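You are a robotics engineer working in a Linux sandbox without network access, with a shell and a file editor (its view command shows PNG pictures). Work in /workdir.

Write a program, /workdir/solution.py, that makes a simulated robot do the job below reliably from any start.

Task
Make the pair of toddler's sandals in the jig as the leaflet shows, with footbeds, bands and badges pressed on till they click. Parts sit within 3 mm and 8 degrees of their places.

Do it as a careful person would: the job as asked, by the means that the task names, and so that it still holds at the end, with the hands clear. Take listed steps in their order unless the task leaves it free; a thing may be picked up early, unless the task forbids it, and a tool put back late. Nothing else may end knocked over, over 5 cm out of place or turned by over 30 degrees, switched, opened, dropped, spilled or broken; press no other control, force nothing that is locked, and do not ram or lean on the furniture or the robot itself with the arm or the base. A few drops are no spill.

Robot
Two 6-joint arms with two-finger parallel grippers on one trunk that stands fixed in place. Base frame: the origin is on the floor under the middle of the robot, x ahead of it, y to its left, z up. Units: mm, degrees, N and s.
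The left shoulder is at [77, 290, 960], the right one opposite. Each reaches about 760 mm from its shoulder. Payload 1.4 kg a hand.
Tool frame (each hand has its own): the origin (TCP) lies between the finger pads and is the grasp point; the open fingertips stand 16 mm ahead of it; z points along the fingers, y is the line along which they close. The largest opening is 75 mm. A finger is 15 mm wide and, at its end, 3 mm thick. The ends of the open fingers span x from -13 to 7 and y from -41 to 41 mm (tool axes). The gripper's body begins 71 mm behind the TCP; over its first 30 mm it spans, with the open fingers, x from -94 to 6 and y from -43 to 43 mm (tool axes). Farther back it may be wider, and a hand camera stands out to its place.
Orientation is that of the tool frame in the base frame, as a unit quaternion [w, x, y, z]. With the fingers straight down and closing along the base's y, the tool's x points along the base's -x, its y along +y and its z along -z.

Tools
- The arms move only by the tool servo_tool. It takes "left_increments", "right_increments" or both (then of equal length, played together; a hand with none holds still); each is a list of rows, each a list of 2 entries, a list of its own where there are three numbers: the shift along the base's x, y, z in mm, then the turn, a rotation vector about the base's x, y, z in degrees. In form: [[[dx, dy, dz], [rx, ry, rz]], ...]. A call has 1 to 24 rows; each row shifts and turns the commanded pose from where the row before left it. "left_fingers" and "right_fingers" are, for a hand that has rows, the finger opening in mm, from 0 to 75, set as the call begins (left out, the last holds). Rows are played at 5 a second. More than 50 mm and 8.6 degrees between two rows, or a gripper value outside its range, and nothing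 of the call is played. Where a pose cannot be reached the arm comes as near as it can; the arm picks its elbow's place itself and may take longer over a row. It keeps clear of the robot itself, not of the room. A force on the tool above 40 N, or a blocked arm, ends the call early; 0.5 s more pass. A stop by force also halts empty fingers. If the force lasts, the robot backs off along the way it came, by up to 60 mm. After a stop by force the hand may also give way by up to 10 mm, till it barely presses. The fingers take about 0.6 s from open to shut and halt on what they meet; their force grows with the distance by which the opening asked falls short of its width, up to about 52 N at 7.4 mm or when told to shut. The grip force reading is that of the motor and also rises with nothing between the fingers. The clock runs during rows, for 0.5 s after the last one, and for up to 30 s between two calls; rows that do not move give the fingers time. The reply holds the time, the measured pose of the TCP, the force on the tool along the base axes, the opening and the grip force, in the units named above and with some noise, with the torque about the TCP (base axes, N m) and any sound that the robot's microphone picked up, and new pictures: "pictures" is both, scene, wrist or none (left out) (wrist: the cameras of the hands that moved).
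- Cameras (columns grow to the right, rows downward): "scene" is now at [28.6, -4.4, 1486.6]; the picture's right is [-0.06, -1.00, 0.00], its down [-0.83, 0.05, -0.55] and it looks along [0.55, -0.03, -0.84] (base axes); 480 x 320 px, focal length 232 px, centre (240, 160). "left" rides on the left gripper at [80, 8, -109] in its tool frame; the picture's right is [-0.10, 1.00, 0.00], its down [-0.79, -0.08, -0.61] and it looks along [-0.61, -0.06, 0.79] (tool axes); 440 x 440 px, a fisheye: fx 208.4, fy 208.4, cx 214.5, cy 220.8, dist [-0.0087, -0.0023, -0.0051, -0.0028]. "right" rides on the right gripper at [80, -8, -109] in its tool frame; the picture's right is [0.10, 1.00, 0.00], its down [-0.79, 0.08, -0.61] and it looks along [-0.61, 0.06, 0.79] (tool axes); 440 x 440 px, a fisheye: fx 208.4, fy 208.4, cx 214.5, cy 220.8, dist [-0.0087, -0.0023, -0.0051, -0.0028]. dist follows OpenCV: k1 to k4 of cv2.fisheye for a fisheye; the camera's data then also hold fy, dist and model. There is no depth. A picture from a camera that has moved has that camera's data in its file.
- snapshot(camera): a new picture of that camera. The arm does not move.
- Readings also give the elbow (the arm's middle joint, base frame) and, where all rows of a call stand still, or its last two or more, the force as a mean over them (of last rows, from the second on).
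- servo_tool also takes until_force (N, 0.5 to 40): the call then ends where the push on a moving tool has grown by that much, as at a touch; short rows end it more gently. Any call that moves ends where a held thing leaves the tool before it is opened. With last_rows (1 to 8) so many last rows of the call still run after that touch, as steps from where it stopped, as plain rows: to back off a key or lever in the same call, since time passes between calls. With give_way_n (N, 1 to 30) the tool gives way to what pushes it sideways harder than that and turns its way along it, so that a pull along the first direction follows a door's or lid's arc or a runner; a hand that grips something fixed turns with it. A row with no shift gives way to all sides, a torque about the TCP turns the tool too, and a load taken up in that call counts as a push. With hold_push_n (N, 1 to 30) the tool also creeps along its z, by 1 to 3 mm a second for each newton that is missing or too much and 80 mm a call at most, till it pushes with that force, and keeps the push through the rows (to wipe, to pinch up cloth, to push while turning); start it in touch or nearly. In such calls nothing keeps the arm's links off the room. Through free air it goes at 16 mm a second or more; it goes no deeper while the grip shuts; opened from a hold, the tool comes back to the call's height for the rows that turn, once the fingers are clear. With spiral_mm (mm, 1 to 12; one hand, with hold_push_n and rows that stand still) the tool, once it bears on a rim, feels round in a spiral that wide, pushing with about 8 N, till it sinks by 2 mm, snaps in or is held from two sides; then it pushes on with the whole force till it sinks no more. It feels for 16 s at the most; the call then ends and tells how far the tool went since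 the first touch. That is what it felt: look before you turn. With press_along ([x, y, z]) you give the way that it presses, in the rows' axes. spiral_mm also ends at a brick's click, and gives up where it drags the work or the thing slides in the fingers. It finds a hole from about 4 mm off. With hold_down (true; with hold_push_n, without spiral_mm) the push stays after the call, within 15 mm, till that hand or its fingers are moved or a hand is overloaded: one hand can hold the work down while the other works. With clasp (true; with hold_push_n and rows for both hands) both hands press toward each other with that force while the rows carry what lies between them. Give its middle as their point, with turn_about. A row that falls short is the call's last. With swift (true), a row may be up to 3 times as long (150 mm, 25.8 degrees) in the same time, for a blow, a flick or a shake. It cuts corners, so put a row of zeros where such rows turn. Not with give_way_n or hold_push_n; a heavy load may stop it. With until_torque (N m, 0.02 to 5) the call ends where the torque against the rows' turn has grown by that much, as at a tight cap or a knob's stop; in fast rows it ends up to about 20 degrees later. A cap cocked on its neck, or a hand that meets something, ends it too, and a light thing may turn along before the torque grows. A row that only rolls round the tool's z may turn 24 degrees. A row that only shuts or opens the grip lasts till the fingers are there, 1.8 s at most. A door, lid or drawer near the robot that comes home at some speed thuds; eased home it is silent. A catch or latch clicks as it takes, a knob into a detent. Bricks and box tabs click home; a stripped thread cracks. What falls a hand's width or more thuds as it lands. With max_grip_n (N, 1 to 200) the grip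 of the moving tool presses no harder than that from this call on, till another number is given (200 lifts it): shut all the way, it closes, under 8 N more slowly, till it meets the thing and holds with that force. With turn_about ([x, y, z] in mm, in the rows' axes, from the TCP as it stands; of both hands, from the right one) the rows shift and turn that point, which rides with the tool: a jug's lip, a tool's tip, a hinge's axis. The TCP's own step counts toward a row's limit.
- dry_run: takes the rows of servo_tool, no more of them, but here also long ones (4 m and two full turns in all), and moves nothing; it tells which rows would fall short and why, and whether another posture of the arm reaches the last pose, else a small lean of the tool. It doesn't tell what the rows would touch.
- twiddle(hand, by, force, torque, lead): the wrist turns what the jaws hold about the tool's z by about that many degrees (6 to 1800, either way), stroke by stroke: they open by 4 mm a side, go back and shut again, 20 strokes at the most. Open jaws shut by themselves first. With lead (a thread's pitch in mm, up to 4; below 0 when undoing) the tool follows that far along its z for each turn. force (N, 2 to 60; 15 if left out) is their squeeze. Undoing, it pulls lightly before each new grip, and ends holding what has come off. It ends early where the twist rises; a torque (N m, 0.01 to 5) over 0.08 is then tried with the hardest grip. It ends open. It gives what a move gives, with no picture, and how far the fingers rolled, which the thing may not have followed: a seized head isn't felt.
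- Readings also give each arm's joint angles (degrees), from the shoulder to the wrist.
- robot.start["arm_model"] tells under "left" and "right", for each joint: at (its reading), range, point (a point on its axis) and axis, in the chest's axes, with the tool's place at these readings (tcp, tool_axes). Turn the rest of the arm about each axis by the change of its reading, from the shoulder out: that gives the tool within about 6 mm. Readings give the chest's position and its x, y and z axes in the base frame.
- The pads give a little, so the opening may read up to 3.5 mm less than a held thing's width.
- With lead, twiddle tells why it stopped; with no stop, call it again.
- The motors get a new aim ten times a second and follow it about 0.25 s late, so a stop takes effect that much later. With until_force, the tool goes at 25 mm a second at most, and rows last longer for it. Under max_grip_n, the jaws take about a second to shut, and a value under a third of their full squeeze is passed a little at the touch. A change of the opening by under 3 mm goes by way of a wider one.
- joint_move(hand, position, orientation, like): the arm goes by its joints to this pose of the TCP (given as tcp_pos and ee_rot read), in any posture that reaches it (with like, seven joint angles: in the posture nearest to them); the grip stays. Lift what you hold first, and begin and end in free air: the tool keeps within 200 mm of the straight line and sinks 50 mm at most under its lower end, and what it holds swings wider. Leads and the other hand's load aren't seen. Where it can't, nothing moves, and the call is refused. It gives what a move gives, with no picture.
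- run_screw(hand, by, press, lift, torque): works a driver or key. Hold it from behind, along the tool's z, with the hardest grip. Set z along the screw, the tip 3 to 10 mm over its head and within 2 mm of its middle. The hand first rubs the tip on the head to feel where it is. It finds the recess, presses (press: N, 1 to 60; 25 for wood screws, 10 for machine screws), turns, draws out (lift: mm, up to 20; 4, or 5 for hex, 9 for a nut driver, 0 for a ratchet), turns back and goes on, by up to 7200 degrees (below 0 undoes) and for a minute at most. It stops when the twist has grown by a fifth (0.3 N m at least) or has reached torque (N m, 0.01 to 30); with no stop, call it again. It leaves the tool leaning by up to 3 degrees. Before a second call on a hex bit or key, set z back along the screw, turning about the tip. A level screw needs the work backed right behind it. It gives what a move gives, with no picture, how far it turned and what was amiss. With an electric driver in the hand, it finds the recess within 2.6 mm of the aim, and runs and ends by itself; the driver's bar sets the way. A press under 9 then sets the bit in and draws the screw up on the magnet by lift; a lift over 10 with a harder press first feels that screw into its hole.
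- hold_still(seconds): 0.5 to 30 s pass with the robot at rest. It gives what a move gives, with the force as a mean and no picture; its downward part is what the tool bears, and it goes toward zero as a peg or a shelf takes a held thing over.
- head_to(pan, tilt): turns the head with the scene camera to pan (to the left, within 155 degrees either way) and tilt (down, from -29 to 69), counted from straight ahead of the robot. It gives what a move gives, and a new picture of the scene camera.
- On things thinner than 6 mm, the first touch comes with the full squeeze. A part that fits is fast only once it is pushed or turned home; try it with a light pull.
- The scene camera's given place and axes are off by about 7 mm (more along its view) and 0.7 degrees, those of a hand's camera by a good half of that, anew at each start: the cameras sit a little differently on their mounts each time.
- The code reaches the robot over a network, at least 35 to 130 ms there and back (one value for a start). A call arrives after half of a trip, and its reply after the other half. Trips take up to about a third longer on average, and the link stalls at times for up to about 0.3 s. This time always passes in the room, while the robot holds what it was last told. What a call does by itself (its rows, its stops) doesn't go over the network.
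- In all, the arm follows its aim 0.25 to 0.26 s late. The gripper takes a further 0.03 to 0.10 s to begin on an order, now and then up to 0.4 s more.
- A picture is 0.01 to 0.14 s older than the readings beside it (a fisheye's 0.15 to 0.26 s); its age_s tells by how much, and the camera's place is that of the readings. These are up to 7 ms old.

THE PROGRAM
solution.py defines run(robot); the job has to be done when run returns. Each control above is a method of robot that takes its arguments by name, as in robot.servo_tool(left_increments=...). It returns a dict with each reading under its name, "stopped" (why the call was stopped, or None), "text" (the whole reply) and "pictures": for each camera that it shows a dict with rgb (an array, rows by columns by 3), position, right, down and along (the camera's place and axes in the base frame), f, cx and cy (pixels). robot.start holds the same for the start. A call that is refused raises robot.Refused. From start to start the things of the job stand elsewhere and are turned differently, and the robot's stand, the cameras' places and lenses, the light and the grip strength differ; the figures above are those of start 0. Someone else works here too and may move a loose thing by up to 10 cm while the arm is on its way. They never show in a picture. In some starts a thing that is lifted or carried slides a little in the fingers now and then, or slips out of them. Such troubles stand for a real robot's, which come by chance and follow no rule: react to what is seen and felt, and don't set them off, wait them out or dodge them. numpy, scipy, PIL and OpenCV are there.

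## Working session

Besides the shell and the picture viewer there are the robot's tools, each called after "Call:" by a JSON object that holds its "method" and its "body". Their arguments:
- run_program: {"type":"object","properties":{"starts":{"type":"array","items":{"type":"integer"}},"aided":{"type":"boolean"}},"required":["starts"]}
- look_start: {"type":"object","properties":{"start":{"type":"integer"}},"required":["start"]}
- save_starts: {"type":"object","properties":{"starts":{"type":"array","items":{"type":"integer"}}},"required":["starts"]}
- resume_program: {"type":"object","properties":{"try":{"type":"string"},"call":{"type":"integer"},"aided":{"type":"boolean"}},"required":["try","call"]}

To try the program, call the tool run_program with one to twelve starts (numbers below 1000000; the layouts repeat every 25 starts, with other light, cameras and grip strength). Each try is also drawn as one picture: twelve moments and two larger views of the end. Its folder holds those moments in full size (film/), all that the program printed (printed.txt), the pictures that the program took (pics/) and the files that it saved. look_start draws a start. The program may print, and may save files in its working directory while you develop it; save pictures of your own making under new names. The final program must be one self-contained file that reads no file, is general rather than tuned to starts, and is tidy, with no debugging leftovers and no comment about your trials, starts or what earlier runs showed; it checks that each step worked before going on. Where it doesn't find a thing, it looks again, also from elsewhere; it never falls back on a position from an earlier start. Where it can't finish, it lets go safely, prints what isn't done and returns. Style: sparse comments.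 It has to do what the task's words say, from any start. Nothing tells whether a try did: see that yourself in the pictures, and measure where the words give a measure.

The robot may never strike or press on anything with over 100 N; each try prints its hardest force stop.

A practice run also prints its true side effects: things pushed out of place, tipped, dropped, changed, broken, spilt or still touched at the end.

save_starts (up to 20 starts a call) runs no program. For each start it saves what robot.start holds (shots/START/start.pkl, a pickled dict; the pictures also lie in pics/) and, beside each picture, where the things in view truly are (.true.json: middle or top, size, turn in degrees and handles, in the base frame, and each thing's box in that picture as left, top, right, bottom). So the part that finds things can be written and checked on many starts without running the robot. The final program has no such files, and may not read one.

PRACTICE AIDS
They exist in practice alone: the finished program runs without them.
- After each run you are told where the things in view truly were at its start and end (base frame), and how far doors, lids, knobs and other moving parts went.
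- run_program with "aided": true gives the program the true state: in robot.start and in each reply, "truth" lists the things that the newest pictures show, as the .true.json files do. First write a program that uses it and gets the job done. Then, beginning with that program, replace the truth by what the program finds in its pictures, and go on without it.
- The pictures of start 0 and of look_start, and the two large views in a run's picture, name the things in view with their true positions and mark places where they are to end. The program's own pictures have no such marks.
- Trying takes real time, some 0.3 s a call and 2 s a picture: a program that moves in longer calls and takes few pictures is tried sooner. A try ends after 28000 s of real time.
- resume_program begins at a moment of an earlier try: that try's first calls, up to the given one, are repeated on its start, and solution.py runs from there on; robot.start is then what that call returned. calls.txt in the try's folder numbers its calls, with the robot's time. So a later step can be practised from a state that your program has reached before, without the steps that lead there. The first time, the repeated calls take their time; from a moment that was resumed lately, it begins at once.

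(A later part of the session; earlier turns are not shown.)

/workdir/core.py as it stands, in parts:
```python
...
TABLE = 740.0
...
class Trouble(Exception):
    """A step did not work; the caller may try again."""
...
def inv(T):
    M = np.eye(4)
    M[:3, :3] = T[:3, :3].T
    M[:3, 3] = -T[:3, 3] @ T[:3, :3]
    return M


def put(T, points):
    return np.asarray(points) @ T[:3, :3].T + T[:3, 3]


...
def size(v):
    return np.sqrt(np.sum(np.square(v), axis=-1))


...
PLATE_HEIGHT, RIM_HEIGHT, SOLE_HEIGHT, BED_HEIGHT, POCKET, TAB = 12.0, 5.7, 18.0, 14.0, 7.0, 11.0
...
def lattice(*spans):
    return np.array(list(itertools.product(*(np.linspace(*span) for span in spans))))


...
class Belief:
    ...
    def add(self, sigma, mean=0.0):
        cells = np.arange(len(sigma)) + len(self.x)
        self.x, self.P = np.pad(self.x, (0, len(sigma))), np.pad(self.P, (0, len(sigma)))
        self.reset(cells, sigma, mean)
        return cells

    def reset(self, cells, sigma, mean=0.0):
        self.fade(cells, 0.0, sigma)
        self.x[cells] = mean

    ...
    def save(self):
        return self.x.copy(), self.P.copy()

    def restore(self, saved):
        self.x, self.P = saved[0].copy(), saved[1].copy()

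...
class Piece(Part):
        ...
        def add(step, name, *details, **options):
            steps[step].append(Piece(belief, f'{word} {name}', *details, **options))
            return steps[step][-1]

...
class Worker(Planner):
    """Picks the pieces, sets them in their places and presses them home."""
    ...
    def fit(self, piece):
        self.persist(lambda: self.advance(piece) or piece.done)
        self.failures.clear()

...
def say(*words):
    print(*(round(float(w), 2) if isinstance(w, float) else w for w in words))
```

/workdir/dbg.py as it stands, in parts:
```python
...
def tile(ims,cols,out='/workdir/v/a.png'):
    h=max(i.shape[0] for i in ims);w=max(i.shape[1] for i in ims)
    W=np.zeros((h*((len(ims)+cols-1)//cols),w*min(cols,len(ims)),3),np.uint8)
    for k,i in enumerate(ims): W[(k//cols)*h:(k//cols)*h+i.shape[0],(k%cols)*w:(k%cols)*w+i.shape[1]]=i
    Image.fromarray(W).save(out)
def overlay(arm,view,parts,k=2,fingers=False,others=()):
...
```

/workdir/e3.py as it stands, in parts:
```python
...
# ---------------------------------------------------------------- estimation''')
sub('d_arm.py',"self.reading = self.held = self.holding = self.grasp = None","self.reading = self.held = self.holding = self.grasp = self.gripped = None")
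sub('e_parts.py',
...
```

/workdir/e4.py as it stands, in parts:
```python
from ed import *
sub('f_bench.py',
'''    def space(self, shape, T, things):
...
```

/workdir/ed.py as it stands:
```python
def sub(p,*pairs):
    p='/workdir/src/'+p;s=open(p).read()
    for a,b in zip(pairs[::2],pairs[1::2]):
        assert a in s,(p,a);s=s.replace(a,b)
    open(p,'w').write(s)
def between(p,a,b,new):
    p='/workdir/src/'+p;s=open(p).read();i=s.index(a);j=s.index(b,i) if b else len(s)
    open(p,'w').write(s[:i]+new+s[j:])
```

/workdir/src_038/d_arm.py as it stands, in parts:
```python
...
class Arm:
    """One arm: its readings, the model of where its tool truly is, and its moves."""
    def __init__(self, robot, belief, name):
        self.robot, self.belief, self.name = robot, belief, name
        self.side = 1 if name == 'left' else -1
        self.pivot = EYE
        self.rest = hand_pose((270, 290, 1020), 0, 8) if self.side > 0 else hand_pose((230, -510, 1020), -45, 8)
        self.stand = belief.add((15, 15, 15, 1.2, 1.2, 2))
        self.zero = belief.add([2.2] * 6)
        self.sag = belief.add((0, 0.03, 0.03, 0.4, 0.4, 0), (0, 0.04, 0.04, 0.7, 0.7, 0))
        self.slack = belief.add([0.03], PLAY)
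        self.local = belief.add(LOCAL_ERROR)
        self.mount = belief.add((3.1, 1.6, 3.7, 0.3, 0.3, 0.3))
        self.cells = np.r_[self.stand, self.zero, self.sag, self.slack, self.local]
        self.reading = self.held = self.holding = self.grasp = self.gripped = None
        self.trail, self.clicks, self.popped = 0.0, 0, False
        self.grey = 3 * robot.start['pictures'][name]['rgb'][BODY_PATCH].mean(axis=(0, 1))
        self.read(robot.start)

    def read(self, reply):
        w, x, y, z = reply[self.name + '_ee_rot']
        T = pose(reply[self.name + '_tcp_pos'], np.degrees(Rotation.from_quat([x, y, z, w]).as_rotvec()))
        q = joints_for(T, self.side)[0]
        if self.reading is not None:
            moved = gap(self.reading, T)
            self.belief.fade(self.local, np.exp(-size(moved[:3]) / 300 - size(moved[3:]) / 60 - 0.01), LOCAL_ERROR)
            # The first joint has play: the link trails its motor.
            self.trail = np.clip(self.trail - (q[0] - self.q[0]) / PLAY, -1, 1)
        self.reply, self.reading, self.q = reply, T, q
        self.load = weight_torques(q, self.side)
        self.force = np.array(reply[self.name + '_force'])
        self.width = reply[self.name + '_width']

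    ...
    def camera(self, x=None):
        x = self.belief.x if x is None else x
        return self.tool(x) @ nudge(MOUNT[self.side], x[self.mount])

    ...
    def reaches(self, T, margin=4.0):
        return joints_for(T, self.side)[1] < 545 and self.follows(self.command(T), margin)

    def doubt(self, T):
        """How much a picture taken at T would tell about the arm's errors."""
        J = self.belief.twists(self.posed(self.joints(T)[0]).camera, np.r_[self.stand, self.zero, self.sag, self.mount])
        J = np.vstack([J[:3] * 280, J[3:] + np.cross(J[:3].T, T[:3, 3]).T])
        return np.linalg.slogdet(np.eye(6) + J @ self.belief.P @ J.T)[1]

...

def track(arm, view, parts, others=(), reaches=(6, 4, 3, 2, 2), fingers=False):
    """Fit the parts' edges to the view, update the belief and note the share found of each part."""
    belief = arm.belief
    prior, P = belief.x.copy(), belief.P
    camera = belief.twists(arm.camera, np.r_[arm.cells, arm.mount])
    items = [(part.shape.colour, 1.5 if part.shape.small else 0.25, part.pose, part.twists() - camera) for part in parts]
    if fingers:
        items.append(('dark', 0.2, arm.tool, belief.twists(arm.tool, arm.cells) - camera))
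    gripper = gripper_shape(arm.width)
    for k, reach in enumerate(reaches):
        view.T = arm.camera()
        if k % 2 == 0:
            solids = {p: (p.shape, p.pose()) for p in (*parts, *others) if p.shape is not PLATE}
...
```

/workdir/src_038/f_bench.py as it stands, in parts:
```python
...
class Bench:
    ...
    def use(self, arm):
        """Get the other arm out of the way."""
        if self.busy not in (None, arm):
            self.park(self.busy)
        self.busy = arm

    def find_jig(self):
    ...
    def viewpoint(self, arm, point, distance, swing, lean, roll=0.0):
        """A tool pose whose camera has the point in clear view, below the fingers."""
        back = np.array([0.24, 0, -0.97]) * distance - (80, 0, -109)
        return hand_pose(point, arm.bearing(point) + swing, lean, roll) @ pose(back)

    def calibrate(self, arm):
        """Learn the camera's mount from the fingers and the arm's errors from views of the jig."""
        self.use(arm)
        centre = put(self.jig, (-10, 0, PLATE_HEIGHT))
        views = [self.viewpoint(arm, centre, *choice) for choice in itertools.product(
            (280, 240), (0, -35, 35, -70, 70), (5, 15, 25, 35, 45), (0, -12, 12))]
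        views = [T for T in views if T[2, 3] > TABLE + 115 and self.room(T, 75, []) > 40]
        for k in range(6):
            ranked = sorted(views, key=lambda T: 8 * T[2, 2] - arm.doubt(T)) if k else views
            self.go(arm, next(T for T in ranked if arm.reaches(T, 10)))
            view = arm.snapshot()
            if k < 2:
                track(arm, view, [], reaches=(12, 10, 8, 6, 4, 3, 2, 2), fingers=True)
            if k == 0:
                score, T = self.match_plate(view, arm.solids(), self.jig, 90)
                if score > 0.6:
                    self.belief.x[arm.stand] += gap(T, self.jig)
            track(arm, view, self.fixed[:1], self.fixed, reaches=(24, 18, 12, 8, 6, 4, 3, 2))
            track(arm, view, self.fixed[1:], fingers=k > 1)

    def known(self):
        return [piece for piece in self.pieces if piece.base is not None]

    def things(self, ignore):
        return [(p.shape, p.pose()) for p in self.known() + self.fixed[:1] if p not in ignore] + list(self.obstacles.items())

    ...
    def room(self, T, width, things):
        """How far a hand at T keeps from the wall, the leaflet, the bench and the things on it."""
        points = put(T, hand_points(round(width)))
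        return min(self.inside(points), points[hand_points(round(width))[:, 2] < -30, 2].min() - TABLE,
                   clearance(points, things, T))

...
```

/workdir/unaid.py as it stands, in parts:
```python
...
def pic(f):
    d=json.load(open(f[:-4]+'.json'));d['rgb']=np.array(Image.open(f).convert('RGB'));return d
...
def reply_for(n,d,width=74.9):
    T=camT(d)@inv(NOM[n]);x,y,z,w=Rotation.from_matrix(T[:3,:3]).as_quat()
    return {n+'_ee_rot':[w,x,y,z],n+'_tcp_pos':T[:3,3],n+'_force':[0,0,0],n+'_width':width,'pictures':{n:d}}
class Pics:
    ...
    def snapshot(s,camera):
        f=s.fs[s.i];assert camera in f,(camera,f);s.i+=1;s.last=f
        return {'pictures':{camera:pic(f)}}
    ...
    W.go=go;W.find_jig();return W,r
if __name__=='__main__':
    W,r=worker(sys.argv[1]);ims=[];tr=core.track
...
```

View /workdir/v/a.png

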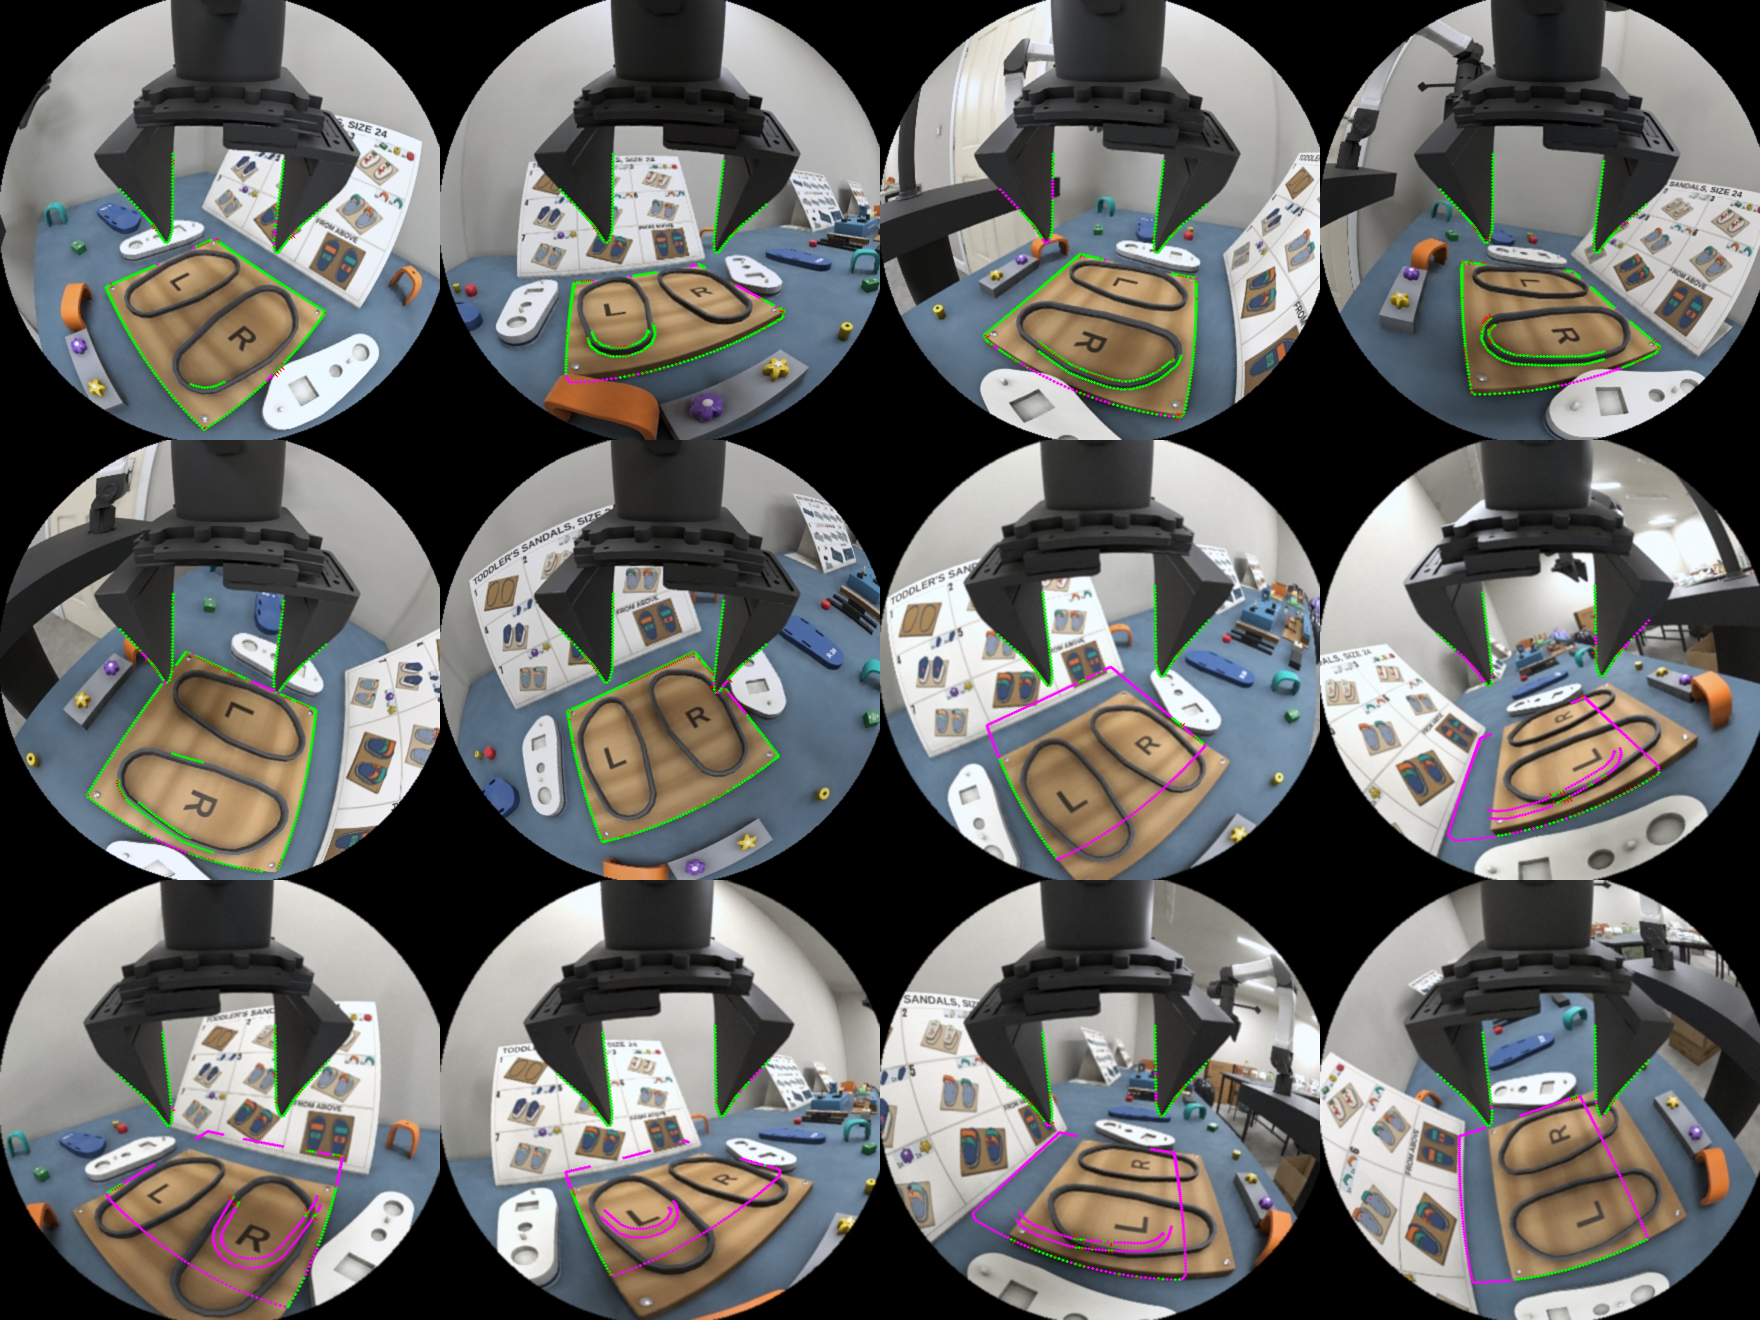

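```bash
cd /workdir && export OMP_NUM_THREADS=1; python3 unaid.py 042_348 2>&1 | head -17 | cut -c1-170; python3 unaid.py 041_348 | cut -c1-170
```

```text
jig [494.38 -49.02 739.4 ] 0.0
009_right.png [] stand [-0. -0. -0. -0. -0. -0.] zero [-0. -0. -0. -0. -0. -0.] mount [-5.83 -3.19 -0.58  0.02 -0.22  0.22] local [-0. -0. -0.]
match_plate 0.6506024096385542 [27.46 30.61  0.    0.    0.    3.  ]
009_right.png [np.float64(0.98)] stand [-10.52  14.82 -13.94   0.98  -2.53   1.7 ] zero [-0.17 -3.09 -1.   -2.34  1.06  1.3 ] mount [-5.76 -3.13 -0.55  0.03 -0.26  0.24] 
009_right.png [None, None] stand [-10.52  14.82 -13.94   0.98  -2.53   1.7 ] zero [-0.17 -3.09 -1.   -2.34  1.06  1.3 ] mount [-5.76 -3.13 -0.55  0.03 -0.26  0.24] local 
011_right.png [] stand [-10.53  14.86 -13.91   0.98  -2.53   1.69] zero [-0.18 -3.09 -1.   -2.34  1.05  1.31] mount [-5.74 -3.19 -0.53  0.03 -0.27  0.22] local [-0.05 -0.
011_right.png [np.float64(0.93)] stand [-30.63   8.43   0.14   0.73  -1.01   1.35] zero [-0.67 -1.71 -0.18 -6.68  1.28  0.42] mount [-5.76 -3.14 -0.58  0.04 -0.25  0.23] 
011_right.png [None, np.float64(1.0)] stand [-29.31   6.91   1.28   0.67  -1.05   1.37] zero [-0.43 -1.75  0.04 -6.86  1.34  0.68] mount [-5.77 -3.14 -0.58  0.04 -0.24  0
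014_right.png [np.float64(0.47)] stand [-14.73   1.06  12.89   1.77  -1.94  -1.09] zero [ 1.01 -1.09  1.24 -9.07  0.92 -1.03] mount [-5.86 -2.41 -0.7   0.23 -0.15  0.44] 
014_right.png [None, np.float64(0.26)] stand [ -0.17 -11.73  19.85   2.    -2.77  -3.27] zero [ 2.9  -0.74  1.86 -9.17  0.68 -1.17] mount [-5.8  -2.53 -0.69  0.18 -0.17  
017_right.png [np.float64(0.87)] stand [-16.03  13.39  19.02   1.95  -2.84  -0.77] zero [-0.61 -0.49  2.15 -8.54  0.01 -2.71] mount [-5.54 -1.66 -0.71  0.4  -0.29  0.67] 
017_right.png [np.float64(0.98), np.float64(1.0)] stand [-12.05   6.43  19.04   2.28  -2.84  -2.24] zero [ 0.56 -0.25  1.82 -8.25  0.33 -3.01] mount [-5.44 -1.93 -0.69  0
019_right.png [np.float64(1.0)] stand [-14.12   2.84  12.95   1.8   -2.02  -2.31] zero [ 0.86 -0.99  1.84 -8.38  0.52 -2.7 ] mount [-5.29 -1.86 -0.64  0.35 -0.44  0.62] l
019_right.png [None, None] stand [-14.22   3.09  13.1    1.8   -2.03  -2.3 ] zero [ 0.83 -1.    1.87 -8.39  0.54 -2.7 ] mount [-5.32 -1.95 -0.59  0.33 -0.43  0.6 ] local 
022_right.png [np.float64(0.97)] stand [-15.42   1.67  14.69   1.25  -1.66  -1.69] zero [ 0.8  -1.6   3.25 -9.39  0.58 -1.76] mount [-5.44 -2.53 -0.56  0.19 -0.39  0.43] 
022_right.png [None, np.float64(1.0)] stand [-15.27   1.99  15.38   1.3   -1.72  -1.67] zero [ 0.77 -1.56  3.29 -9.42  0.58 -1.74] mount [-5.46 -2.59 -0.57  0.17 -0.38  0
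028_left.png [] stand [0. 0. 0. 0. 0. 0.] zero [0. 0. 0. 0. 0. 0.] mount [-3.42  1.22  2.06  0.05 -0.01 -0.08] local [0. 0. 0.]
jig [494.38 -49.02 739.4 ] 0.0
010_right.png [] stand [-0. -0. -0. -0. -0. -0.] zero [-0. -0. -0. -0. -0. -0.] mount [-5.85 -3.2  -0.55  0.01 -0.2   0.22] local [-0. -0. -0.]
match_plate 0.36104513064133015 [37.53 42.24  0.    0.    0.    7.  ]
010_right.png [np.float64(0.52)] stand [-12.26  -0.6  -11.89   0.64  -1.35  -0.65] zero [ 0.27 -1.95 -1.92 -3.05 -0.13  0.79] mount [-5.8  -3.18 -0.53  0.01 -0.23  0.23] 
010_right.png [None, None] stand [-12.26  -0.6  -11.89   0.64  -1.35  -0.65] zero [ 0.27 -1.95 -1.92 -3.05 -0.13  0.79] mount [-5.8  -3.18 -0.53  0.01 -0.23  0.23] local 
013_right.png [] stand [-12.28  -0.57 -11.83   0.64  -1.34  -0.66] zero [ 0.27 -1.95 -1.92 -3.04 -0.14  0.8 ] mount [-5.76 -3.19 -0.47  0.03 -0.26  0.21] local [-0.01 -0.
013_right.png [np.float64(0.83)] stand [-24.75 -10.13 -16.84  -0.76  -0.9   -0.53] zero [ 0.   -1.8  -2.99 -4.2  -0.75  0.73] mount [-5.85 -3.31 -0.52  0.   -0.21  0.18] 
013_right.png [None, None] stand [-24.75 -10.13 -16.84  -0.76  -0.9   -0.53] zero [ 0.   -1.8  -2.99 -4.2  -0.75  0.73] mount [-5.85 -3.31 -0.52  0.   -0.21  0.18] local 
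015_right.png [np.float64(0.99)] stand [-29.43 -14.37 -13.39   0.24  -0.31  -0.71] zero [ 1.17 -1.12 -3.   -5.49  0.71  1.02] mount [-5.88 -3.6  -0.5  -0.07 -0.21  0.1 ] 
015_right.png [None, None] stand [-29.42 -14.39 -13.39   0.24  -0.31  -0.71] zero [ 1.18 -1.13 -2.99 -5.5   0.7   1.03] mount [-5.91 -3.6  -0.49 -0.07 -0.2   0.09] local 
018_right.png [np.float64(0.91)] stand [-31.71 -13.94 -10.5    0.29   0.01  -0.75] zero [ 1.27 -0.54 -3.19 -5.74  0.72  0.66] mount [-5.96 -3.35 -0.64 -0.   -0.14  0.17] 
018_right.png [None, None] stand [-31.92 -14.24 -10.77   0.26   0.06  -0.72] zero [ 1.3  -0.58 -3.18 -5.77  0.73  0.68] mount [-5.93 -3.24 -0.56  0.03 -0.16  0.2 ] local 
020_right.png [np.float64(1.0)] stand [-33.09 -12.55 -12.25   0.34   0.07  -0.62] zero [ 1.35 -0.59 -3.46 -5.51  1.06  0.67] mount [-5.87 -3.1  -0.56  0.06 -0.18  0.24] l
020_right.png [None, None] stand [-33.15 -12.47 -12.26   0.34   0.07  -0.63] zero [ 1.34 -0.58 -3.48 -5.5   1.06  0.67] mount [-5.88 -3.18 -0.56  0.04 -0.19  0.21] local 
023_right.png [np.float64(0.96)] stand [-31.53 -11.51 -11.59   0.44   0.1   -0.83] zero [ 1.34 -0.78 -3.2  -5.43  1.08  0.42] mount [-5.91 -3.31 -0.57  0.01 -0.17  0.18] 
023_right.png [None, None] stand [-31.56 -11.5  -11.58   0.44   0.1   -0.83] zero [ 1.33 -0.78 -3.21 -5.43  1.08  0.42] mount [-5.9  -3.33 -0.55  0.01 -0.18  0.17] local 
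027_left.png [] stand [0. 0. 0. 0. 0. 0.] zero [0. 0. 0. 0. 0. 0.] mount [-3.42  1.27  1.98  0.05  0.01 -0.06] local [0. 0. 0.]
match_plate 0.5382513661202186 [ 5.04 -1.41  0.    0.    0.   -1.  ]
027_left.png [np.float64(0.95)] stand [ 3.89  7.28 -0.08 -0.54  0.31 -1.27] zero [-0.16 -0.2  -0.08 -0.1  -1.46 -0.72] mount [-3.43  1.31  1.98  0.06  0.01 -0.04] local [
027_left.png [np.float64(1.0), None] stand [-1.16 -0.1   1.6  -0.61  0.52 -1.11] zero [-1.14 -0.   -0.01 -0.22 -1.73 -1.83] mount [-3.43  1.34  1.98  0.07  0.01 -0.04] lo
030_left.png [] stand [-1.11 -0.1   1.71 -0.61  0.53 -1.12] zero [-1.14 -0.   -0.   -0.2  -1.75 -1.82] mount [-3.41  1.3   2.1   0.04 -0.03 -0.03] local [-0. -0.  0.]
030_left.png [np.float64(0.82)] stand [-0.21  0.94  4.81 -0.03 -0.4  -0.63] zero [-1.76  0.69 -0.52  0.05 -3.1  -2.47] mount [-3.33  1.33  2.12  0.05 -0.08 -0.02] local [
030_left.png [None, np.float64(1.0)] stand [ 1.28  4.88  3.65  0.01 -0.15 -0.27] zero [-1.24  0.65 -0.57  0.01 -2.91 -2.39] mount [-3.3   1.32  2.13  0.04 -0.1  -0.03] lo
032_left.png [np.float64(1.0)] stand [ 2.65  5.5   3.09  0.36 -0.38 -0.41] zero [-1.35  0.56 -0.7   0.33 -3.31 -2.14] mount [-3.32  1.33  2.09  0.05 -0.09 -0.03] local [-
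032_left.png [None, None] stand [ 2.62  5.51  2.98  0.38 -0.37 -0.38] zero [-1.35  0.55 -0.69  0.33 -3.3  -2.14] mount [-3.36  1.44  2.04  0.08 -0.07 -0.01] local [-0.04 
035_left.png [np.float64(0.95)] stand [ 2.87  3.47 -0.06  0.21 -0.14 -0.19] zero [-1.45 -0.02 -0.25  0.34 -3.26 -2.5 ] mount [-3.27  1.38  2.05  0.06 -0.12 -0.02] local [
035_left.png [np.float64(1.0), None] stand [ 4.79  6.02  2.07  0.27 -0.2   0.08] zero [-1.15  0.23 -0.27  0.13 -3.31 -2.45] mount [-3.25  1.35  2.04  0.07 -0.13 -0.04] lo
037_left.png [np.float64(0.74)] stand [ 5.54  5.04 -2.71  0.29 -0.18  0.08] zero [-1.2  -0.59  0.13  0.45 -3.35 -2.56] mount [-3.24  1.4   2.02  0.08 -0.14 -0.03] local [
037_left.png [np.float64(0.78), None] stand [ 5.55  5.87 -1.89  0.34 -0.19  0.05] zero [-1.15 -0.3  -0.12  0.45 -3.37 -2.48] mount [-3.23  1.37  1.98  0.08 -0.14 -0.04] l
040_left.png [np.float64(1.0)] stand [ 5.87  4.82 -1.42  0.2  -0.27  0.04] zero [-1.17 -0.33 -0.09  0.61 -3.39 -2.55] mount [-3.27  1.3   1.95  0.06 -0.11 -0.06] local [-
040_left.png [np.float64(1.0), np.float64(1.0)] stand [ 5.94  4.66 -2.01  0.27 -0.24 -0.01] zero [-1.17 -0.46 -0.01  0.63 -3.37 -2.49] mount [-3.23  1.27  1.97  0.05 -0.1
```

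View /workdir/v/a.png

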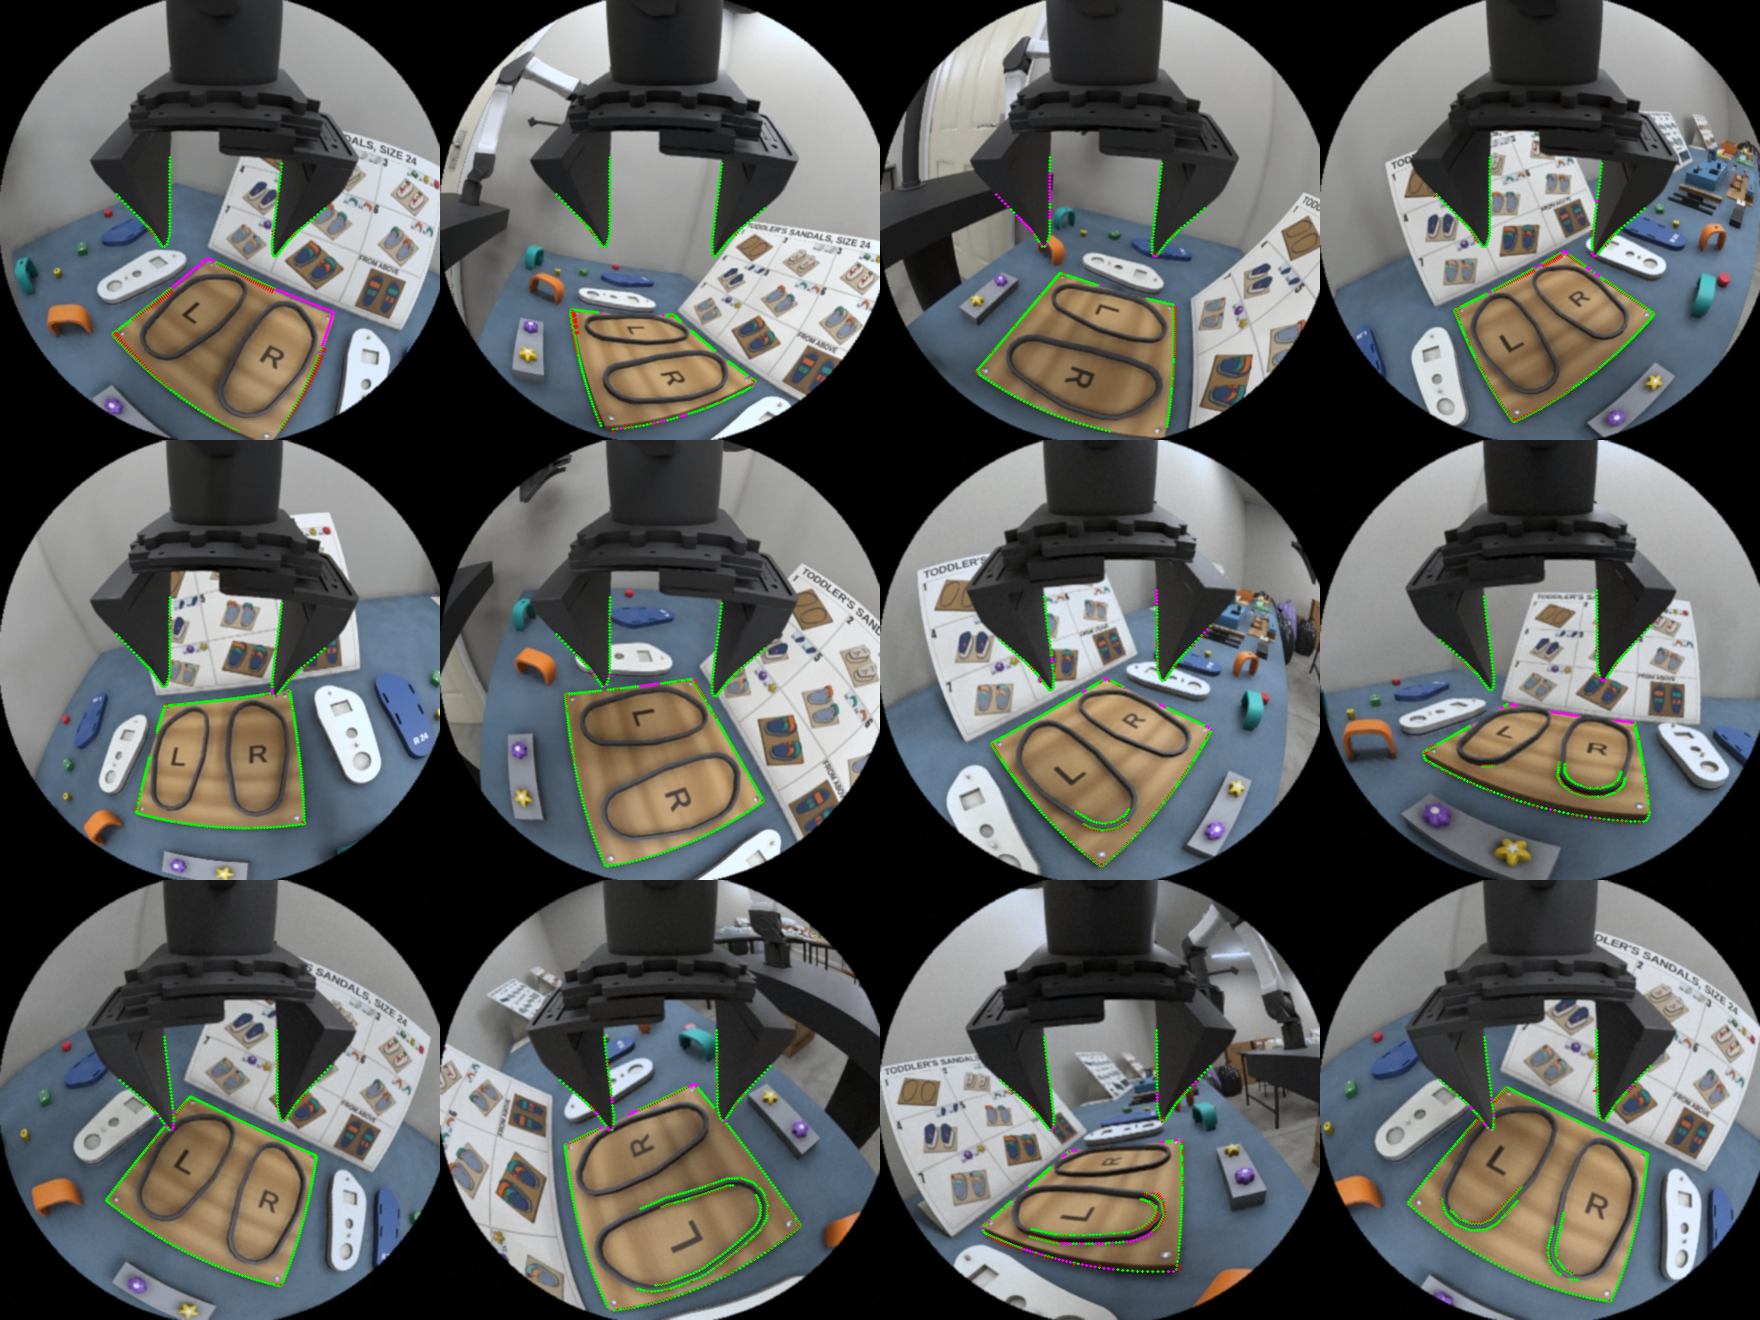

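```bash
cd /workdir && cat ed.py build.py; cp core.py core_040.py; cp -r src src_040; ls -d runs/*/pics | wc -l; for r in 027 030 035 036 039 040 041; do ls -d runs/${r}_* | wc -l; done; du -sh runs; df -h . | tail -1
```

```text
def sub(p,*pairs):
    p='/workdir/src/'+p;s=open(p).read()
    for a,b in zip(pairs[::2],pairs[1::2]):
        assert a in s,(p,a);s=s.replace(a,b)
    open(p,'w').write(s)
def between(p,a,b,new):
    p='/workdir/src/'+p;s=open(p).read();i=s.index(a);j=s.index(b,i) if b else len(s)
    open(p,'w').write(s[:i]+new+s[j:])
import glob
open('/workdir/core.py','w').write(''.join(open(f).read() for f in sorted(glob.glob('/workdir/src/*.py'))))
171
12
12
12
12
12
12
12
22G	runs
/dev/vda        252G   25G   58G  30% /
```

```bash
cd /workdir && cat > e5.py <<'E'
from ed import *
sub('d_arm.py','''def track(arm, view, parts, others=(), reaches=(6, 4, 3, 2, 2), fingers=False):
    """Fit the parts' edges to the view, update the belief and note the share found of each part."""
    belief = arm.belief
    prior, P = belief.x.copy(), belief.P
''','''def track(arm, view, parts, others=(), reaches=(6, 4, 3, 2, 2), fingers=False, guess=None):
    """Fit the parts' edges to the view, update the belief and note the share found of each part."""
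    belief = arm.belief
    prior, P = belief.x.copy(), belief.P
    if guess is not None:
        belief.x = guess
''')
between('f_bench.py','    def calibrate(self','    def known(self','''    def lock_on(self, arm, view):
        """Fit the jig's plate to the view, from first guesses all around; a poor fit is not taken in."""
        saved, plate, fits = self.belief.save(), self.fixed[0], []
        for shift in sorted(lattice((-80, 80, 5), (-80, 80, 5), (0, 0, 1)), key=size)[:21]:
            guess = self.belief.x.copy()
            guess[arm.stand[:3]] += shift
            track(arm, view, [plate], self.fixed + self.known(), (24, 18, 12, 8, 6, 4, 3, 2), guess=guess)
            fits.append((plate.share or 0, self.belief.x))
            self.belief.restore(saved)
            if fits[-1][0] > 0.85 or len(fits) > 8 and max(share for share, _ in fits) > 0.68:
                break
        share, guess = max(fits, key=lambda fit: fit[0])
        say('lock', arm.name, len(fits), fits[0][0], share)
        if share > 0.68:
            track(arm, view, self.fixed, self.known(), (4, 3, 2, 2), fingers=True, guess=guess)
        return share > 0.68

    def calibrate(self, arm):
        """Learn the camera's mount from the fingers and the arm's errors from six good views of the jig."""
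        self.use(arm)
        arm.forget()
        centre, good = put(self.jig, (-10, 0, PLATE_HEIGHT)), 0
        views = [self.viewpoint(arm, centre, *choice) for choice in itertools.product(
            (280, 240), (0, -35, 35, -70, 70), (5, 15, 25, 35, 45), (0, -12, 12))]
        views = [T for T in views if T[2, 3] > TABLE + 115 and self.room(T, 75, self.things([])) > 40]
        for k in range(10):
            if good:
                views.sort(key=lambda T: 8 * T[2, 2] - arm.doubt(T))
            self.go(arm, views.pop(next(n for n, T in enumerate(views) if arm.reaches(T, 10))), width=75)
            view = arm.snapshot()
            if k == 0:
                track(arm, view, [], reaches=(12, 10, 8, 6, 4, 3, 2, 2), fingers=True)
            good += self.lock_on(arm, view)
            if good == 6:
                return
        raise Trouble(f'the views of the {arm.name} camera do not agree with the jig')

''')
sub('d_arm.py','''        self.stand = belief.add((15, 15, 15, 1.2, 1.2, 2))
''','''        self.stand = belief.add((15, 15, 15, 1.2, 1.2, 2))
''','''        self.reading = self.held =''','''        self.prior = belief.x[self.cells], np.sqrt(np.diag(belief.P)[self.cells])
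        self.reading = self.held =''','''    def read(self, reply):''','''    def forget(self):
        """Drop what was learnt about the arm's errors."""
        self.belief.reset(self.cells, self.prior[1], self.prior[0])

    def read(self, reply):''')
E
python3 e5.py && python3 build.py && cat > calev.py <<'E'
"""calibration on the pictures of past tries: old against new"""
from unaid import *
import importlib.util
def old_core():
    sp=importlib.util.spec_from_file_location('oc','/workdir/core_040.py');m=importlib.util.module_from_spec(sp);sp.loader.exec_module(m);return m
OC=old_core()
def rms(M,W,shots):
    out=[]
    for a,v in shots:
        s=W.belief.save();W.belief.P*=0;W.belief.reset(a.local,(6,6,6,1.5,1.5,1.5))
        M.track(a,v,W.fixed,reaches=(12,8,6,4,3,2,2));D=put(a.camera()@inv(_cam0(W,a)),W.jig[:3,3])-W.jig[:3,3]
        out.append(size(D) if (W.fixed[0].share or 0)>0.6 else 30);W.belief.restore(s)
    return np.array(out)
def _cam0(W,a):
    x=W.belief.x.copy();x[a.local]=0;return a.camera(x)
def one(M,run):
    r=Pics(run);W=M.Worker(r);shots={'left':[],'right':[]};log=[]
    M.say=lambda *w:log.append(w)
    def go(arm,T,**k):
        if T is arm.rest:return
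        f=r.fs[r.i]
        if arm.name not in f or len(shots[arm.name])==6:raise EOFError
        arm.read(reply_for(arm.name,pic(f)))
    W.go=go;r.head_to=lambda **k:r.snapshot('scene');W.find_jig()
    while 'scene' in r.fs[r.i]:r.i+=1
    snap=M.Arm.snapshot
    def spy(a):
        v=snap(a);shots[a.name].append((copy.copy(a),v));return v
    M.Arm.snapshot=spy;res=[]
    try:
        for a in W.arms[::-1]:
            log.clear()
            try:W.calibrate(a)
            except EOFError:pass
            e=rms(M,W,shots[a.name]);x=W.belief.x;c=np.r_[a.stand,a.zero]
            chi=np.sum((x[c]/np.r_[15,15,15,1.2,1.2,2,[2.2]*6])**2)
            res.append(f"{np.sqrt(np.mean(e**2)):5.2f} chi {chi:3.0f} "+' '.join(f'{w[2]}:{w[4]:.2f}' for w in log if w[0]=='lock' and (w[2]>1)))
    finally:M.Arm.snapshot=snap
    return res
if __name__=='__main__':
  for run in sys.argv[1:]:
    run=run.replace('runs/','').replace('start','')
    try:
        t=time.time();o=one(OC,run);t1=time.time();n=one(core,run)
        for k,s in enumerate('RL'):print(run,s,'old',o[k],'| new',n[k],flush=True)
    except Exception as e:print(run,'ERR',repr(e))
E
export OMP_NUM_THREADS=1; time python3 calev.py 041_346 042_346 041_348 042_348 041_342 041_353
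```

```text
041_346 R old  2.03 chi   9  | new  2.04 chi   9 9:0.78 2:0.85
041_346 L old 30.00 chi  27  | new  0.85 chi  10 5:0.90 9:0.83
042_346 R old  1.99 chi   8  | new  1.96 chi   8 9:0.78 9:0.81 2:0.86
042_346 L old  2.57 chi   9  | new  1.58 chi  10 5:0.90 9:0.84 9:0.83
041_348 R old  2.26 chi  15  | new  2.14 chi  16 4:0.99 9:0.85
041_348 L old  1.14 chi   4  | new  1.10 chi   5 9:0.82 9:0.76
042_348 R old 13.29 chi  28  | new 10.25 chi  23 4:0.98 5:0.93 8:0.88
042_348 L old  0.99 chi   4  | new  0.99 chi   5 9:0.82
041_342 R old  1.74 chi   7  | new  1.75 chi   7 
041_342 L old  0.87 chi   7  | new  0.84 chi   7 
041_353 R old  1.79 chi   7  | new  1.76 chi   7 9:0.83
041_353 L old  1.60 chi  15  | new  1.58 chi  11 9:0.82 9:0.77
real	1m51.277s
user	1m50.829s
sys	0m0.328s
```

```bash
cd /workdir && cat > t70.py <<'E'
from calev import *
for run in sys.argv[1:]:
    r=Pics(run);W=Worker(r);ims=[]
    def go(arm,T,**k):
        if T is arm.rest:return
        f=r.fs[r.i]
        if arm.name not in f:raise EOFError
        arm.read(reply_for(arm.name,pic(f)))
    W.go=go;W.find_jig();lo=W.lock_on;shots=[]
    def spy(arm,view):
        o=lo(arm,view);x=W.belief.x
        print(os.path.basename(r.last),'q',arm.q.round(),'stand',x[arm.stand],'zero',x[arm.zero],'sag',x[arm.sag],'local',x[arm.local]);ims.append(overlay(arm,view,W.fixed,1,True));shots.append((copy.copy(arm),view));return o
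    W.lock_on=spy;core.say=lambda *a:0
    W.calibrate(W.arms[1]);print(rms(core,W,shots),W.belief.x[W.arms[1].mount])
tile(ims,3)
E
export OMP_NUM_THREADS=1; python3 t70.py 041_348 042_348; for r in 041 042; do ls runs/${r}_start348/pics | grep png | sort -n | head -12 | tr '\n' ' '; done; grep -n '#' runs/042_start348/out.txt | head -5
```

```text
010_right.png q [31. 41. 62. 61. 90.  0.] stand [-15.13   0.18 -13.65   0.46  -1.71  -0.46] zero [ 0.9  -2.23 -2.04 -3.2   0.64  0.33] sag [0.   0.04 0.04 0.66 0.7  0.  ] local [-0.05  0.   -0.05  0.01 -0.04 -0.  ]
013_right.png q [ 13.   1. 129.  10.  60. -36.] stand [-29.07  -6.51  -8.62   0.69  -0.46  -0.56] zero [ 1.23 -0.75 -2.98 -5.02  1.44  0.26] sag [0.   0.04 0.04 0.62 0.86 0.  ] local [ 0.05 -0.52 -0.01 -0.03 -0.02 -0.07]
015_right.png q [ 18.  46.  52.  78.  58. -81.] stand [-34.44  -7.7   -7.8    0.77  -0.09  -0.39] zero [ 1.09 -0.18 -3.27 -5.75  1.58  0.31] sag [0.   0.04 0.04 0.73 0.94 0.  ] local [ 0.28 -1.12 -0.61 -0.05 -0.04 -0.01]
018_right.png q [ 35.  38.  64.  71. 108.  74.] stand [-36.93  -8.78  -7.57   0.77   0.25  -0.53] zero [ 1.27  0.14 -3.56 -5.97  1.62  0.19] sag [0.   0.03 0.04 0.81 1.19 0.  ] local [-0.46  1.08  0.24  0.1   0.07  0.07]
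020_right.png q [16. 46. 51. 76. 76. 21.] stand [-36.03  -8.05  -7.85   0.74   0.06  -0.55] zero [ 1.22  0.1  -3.62 -5.74  1.56  0.22] sag [0.   0.03 0.04 0.81 1.22 0.  ] local [-0.44  0.89  0.32  0.05  0.   -0.06]
023_right.png q [ 35.  48.  55.  69.  94. -30.] stand [-34.16  -7.31  -9.5    0.76   0.16  -0.73] zero [ 1.17 -0.46 -3.27 -5.56  1.49  0.03] sag [0.   0.04 0.04 0.72 1.24 0.  ] local [ 0.97 -0.79  0.47 -0.06  0.1   0.02]
[1.45 2.46 2.39 3.04 1.49 1.49] [-5.91 -3.45 -0.54 -0.03 -0.18  0.14]
009_right.png q [31. 41. 63. 61. 90.  0.] stand [-15.13   0.02 -13.8    0.48  -1.72  -0.47] zero [ 0.87 -2.24 -2.05 -3.22  0.61  0.34] sag [0.   0.04 0.04 0.66 0.7  0.  ] local [-0.05  0.   -0.05  0.01 -0.04 -0.  ]
011_right.png q [ 19.  10. 127.   9.  70. -33.] stand [-30.14  -8.72  -2.02   0.42  -0.56  -0.4 ] zero [ 1.12 -0.82 -1.48 -6.69  1.19  0.55] sag [0.   0.05 0.04 0.59 0.82 0.  ] local [-0.05 -0.52  0.08  0.03 -0.03 -0.13]
014_right.png q [ 19.  62.  40.  78.  63. -47.] stand [-2.61 -3.71 -6.87 -0.62 -3.19 -1.91] zero [ 0.08 -3.91  0.83 -6.3  -2.04 -1.52] sag [0.   0.02 0.07 3.62 1.08 0.  ] local [ 4.91  1.01  3.37  0.16 -0.83  0.24]
017_right.png q [ 35.  54.  51.  77. 113.  73.] stand [-16.83   6.06  -2.84  -0.97  -2.78  -1.63] zero [-1.65 -1.84  0.82 -6.68 -2.76 -3.71] sag [ 0.   -0.05  0.05  2.57  1.33  0.  ] local [-6.28 -0.89 -4.25 -0.45  0.1   0.47]
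019_right.png q [22. 46. 57. 73. 89. 63.] stand [-19.43   9.03  -7.57  -0.65  -2.05  -1.55] zero [-1.66 -2.56  1.07 -6.66 -2.06 -3.74] sag [ 0.   -0.05  0.06  2.48  1.26  0.  ] local [-4.23 -1.42 -4.52 -0.47  0.35 -0.04]
022_right.png q [ 36.  48.  62.  65.  89. -63.] stand [-16.4    0.04  -2.18  -1.33  -2.28  -1.78] zero [-0.96 -2.23  1.97 -7.47 -2.38 -2.8 ] sag [ 0.   -0.05  0.06  2.08  1.36  0.  ] local [-4.51 -2.5  -1.69 -0.53  0.63 -0.27]
[ 2.86 10.35 18.54  6.74  8.39  7.49] [-5.52 -2.43 -0.59  0.21 -0.34  0.45]
000_left.png 000_right.png 000_scene.png 004_scene.png 010_right.png 013_right.png 015_right.png 018_right.png 020_right.png 023_right.png 027_left.png 030_left.png 000_left.png 000_right.png 000_scene.png 004_scene.png 009_right.png 011_right.png 014_right.png 017_right.png 019_right.png 022_right.png 028_left.png 030_left.png 33:   # 67 stopped in row 6 (left hand): force
34:   # 68 stopped in row 7 (left hand): force
35:   # 69 stopped in row 6 (left hand): force
52:   # 89 stopped in row 9 (right hand): force
53:   # 90 stopped in row 6 (right hand): force
```

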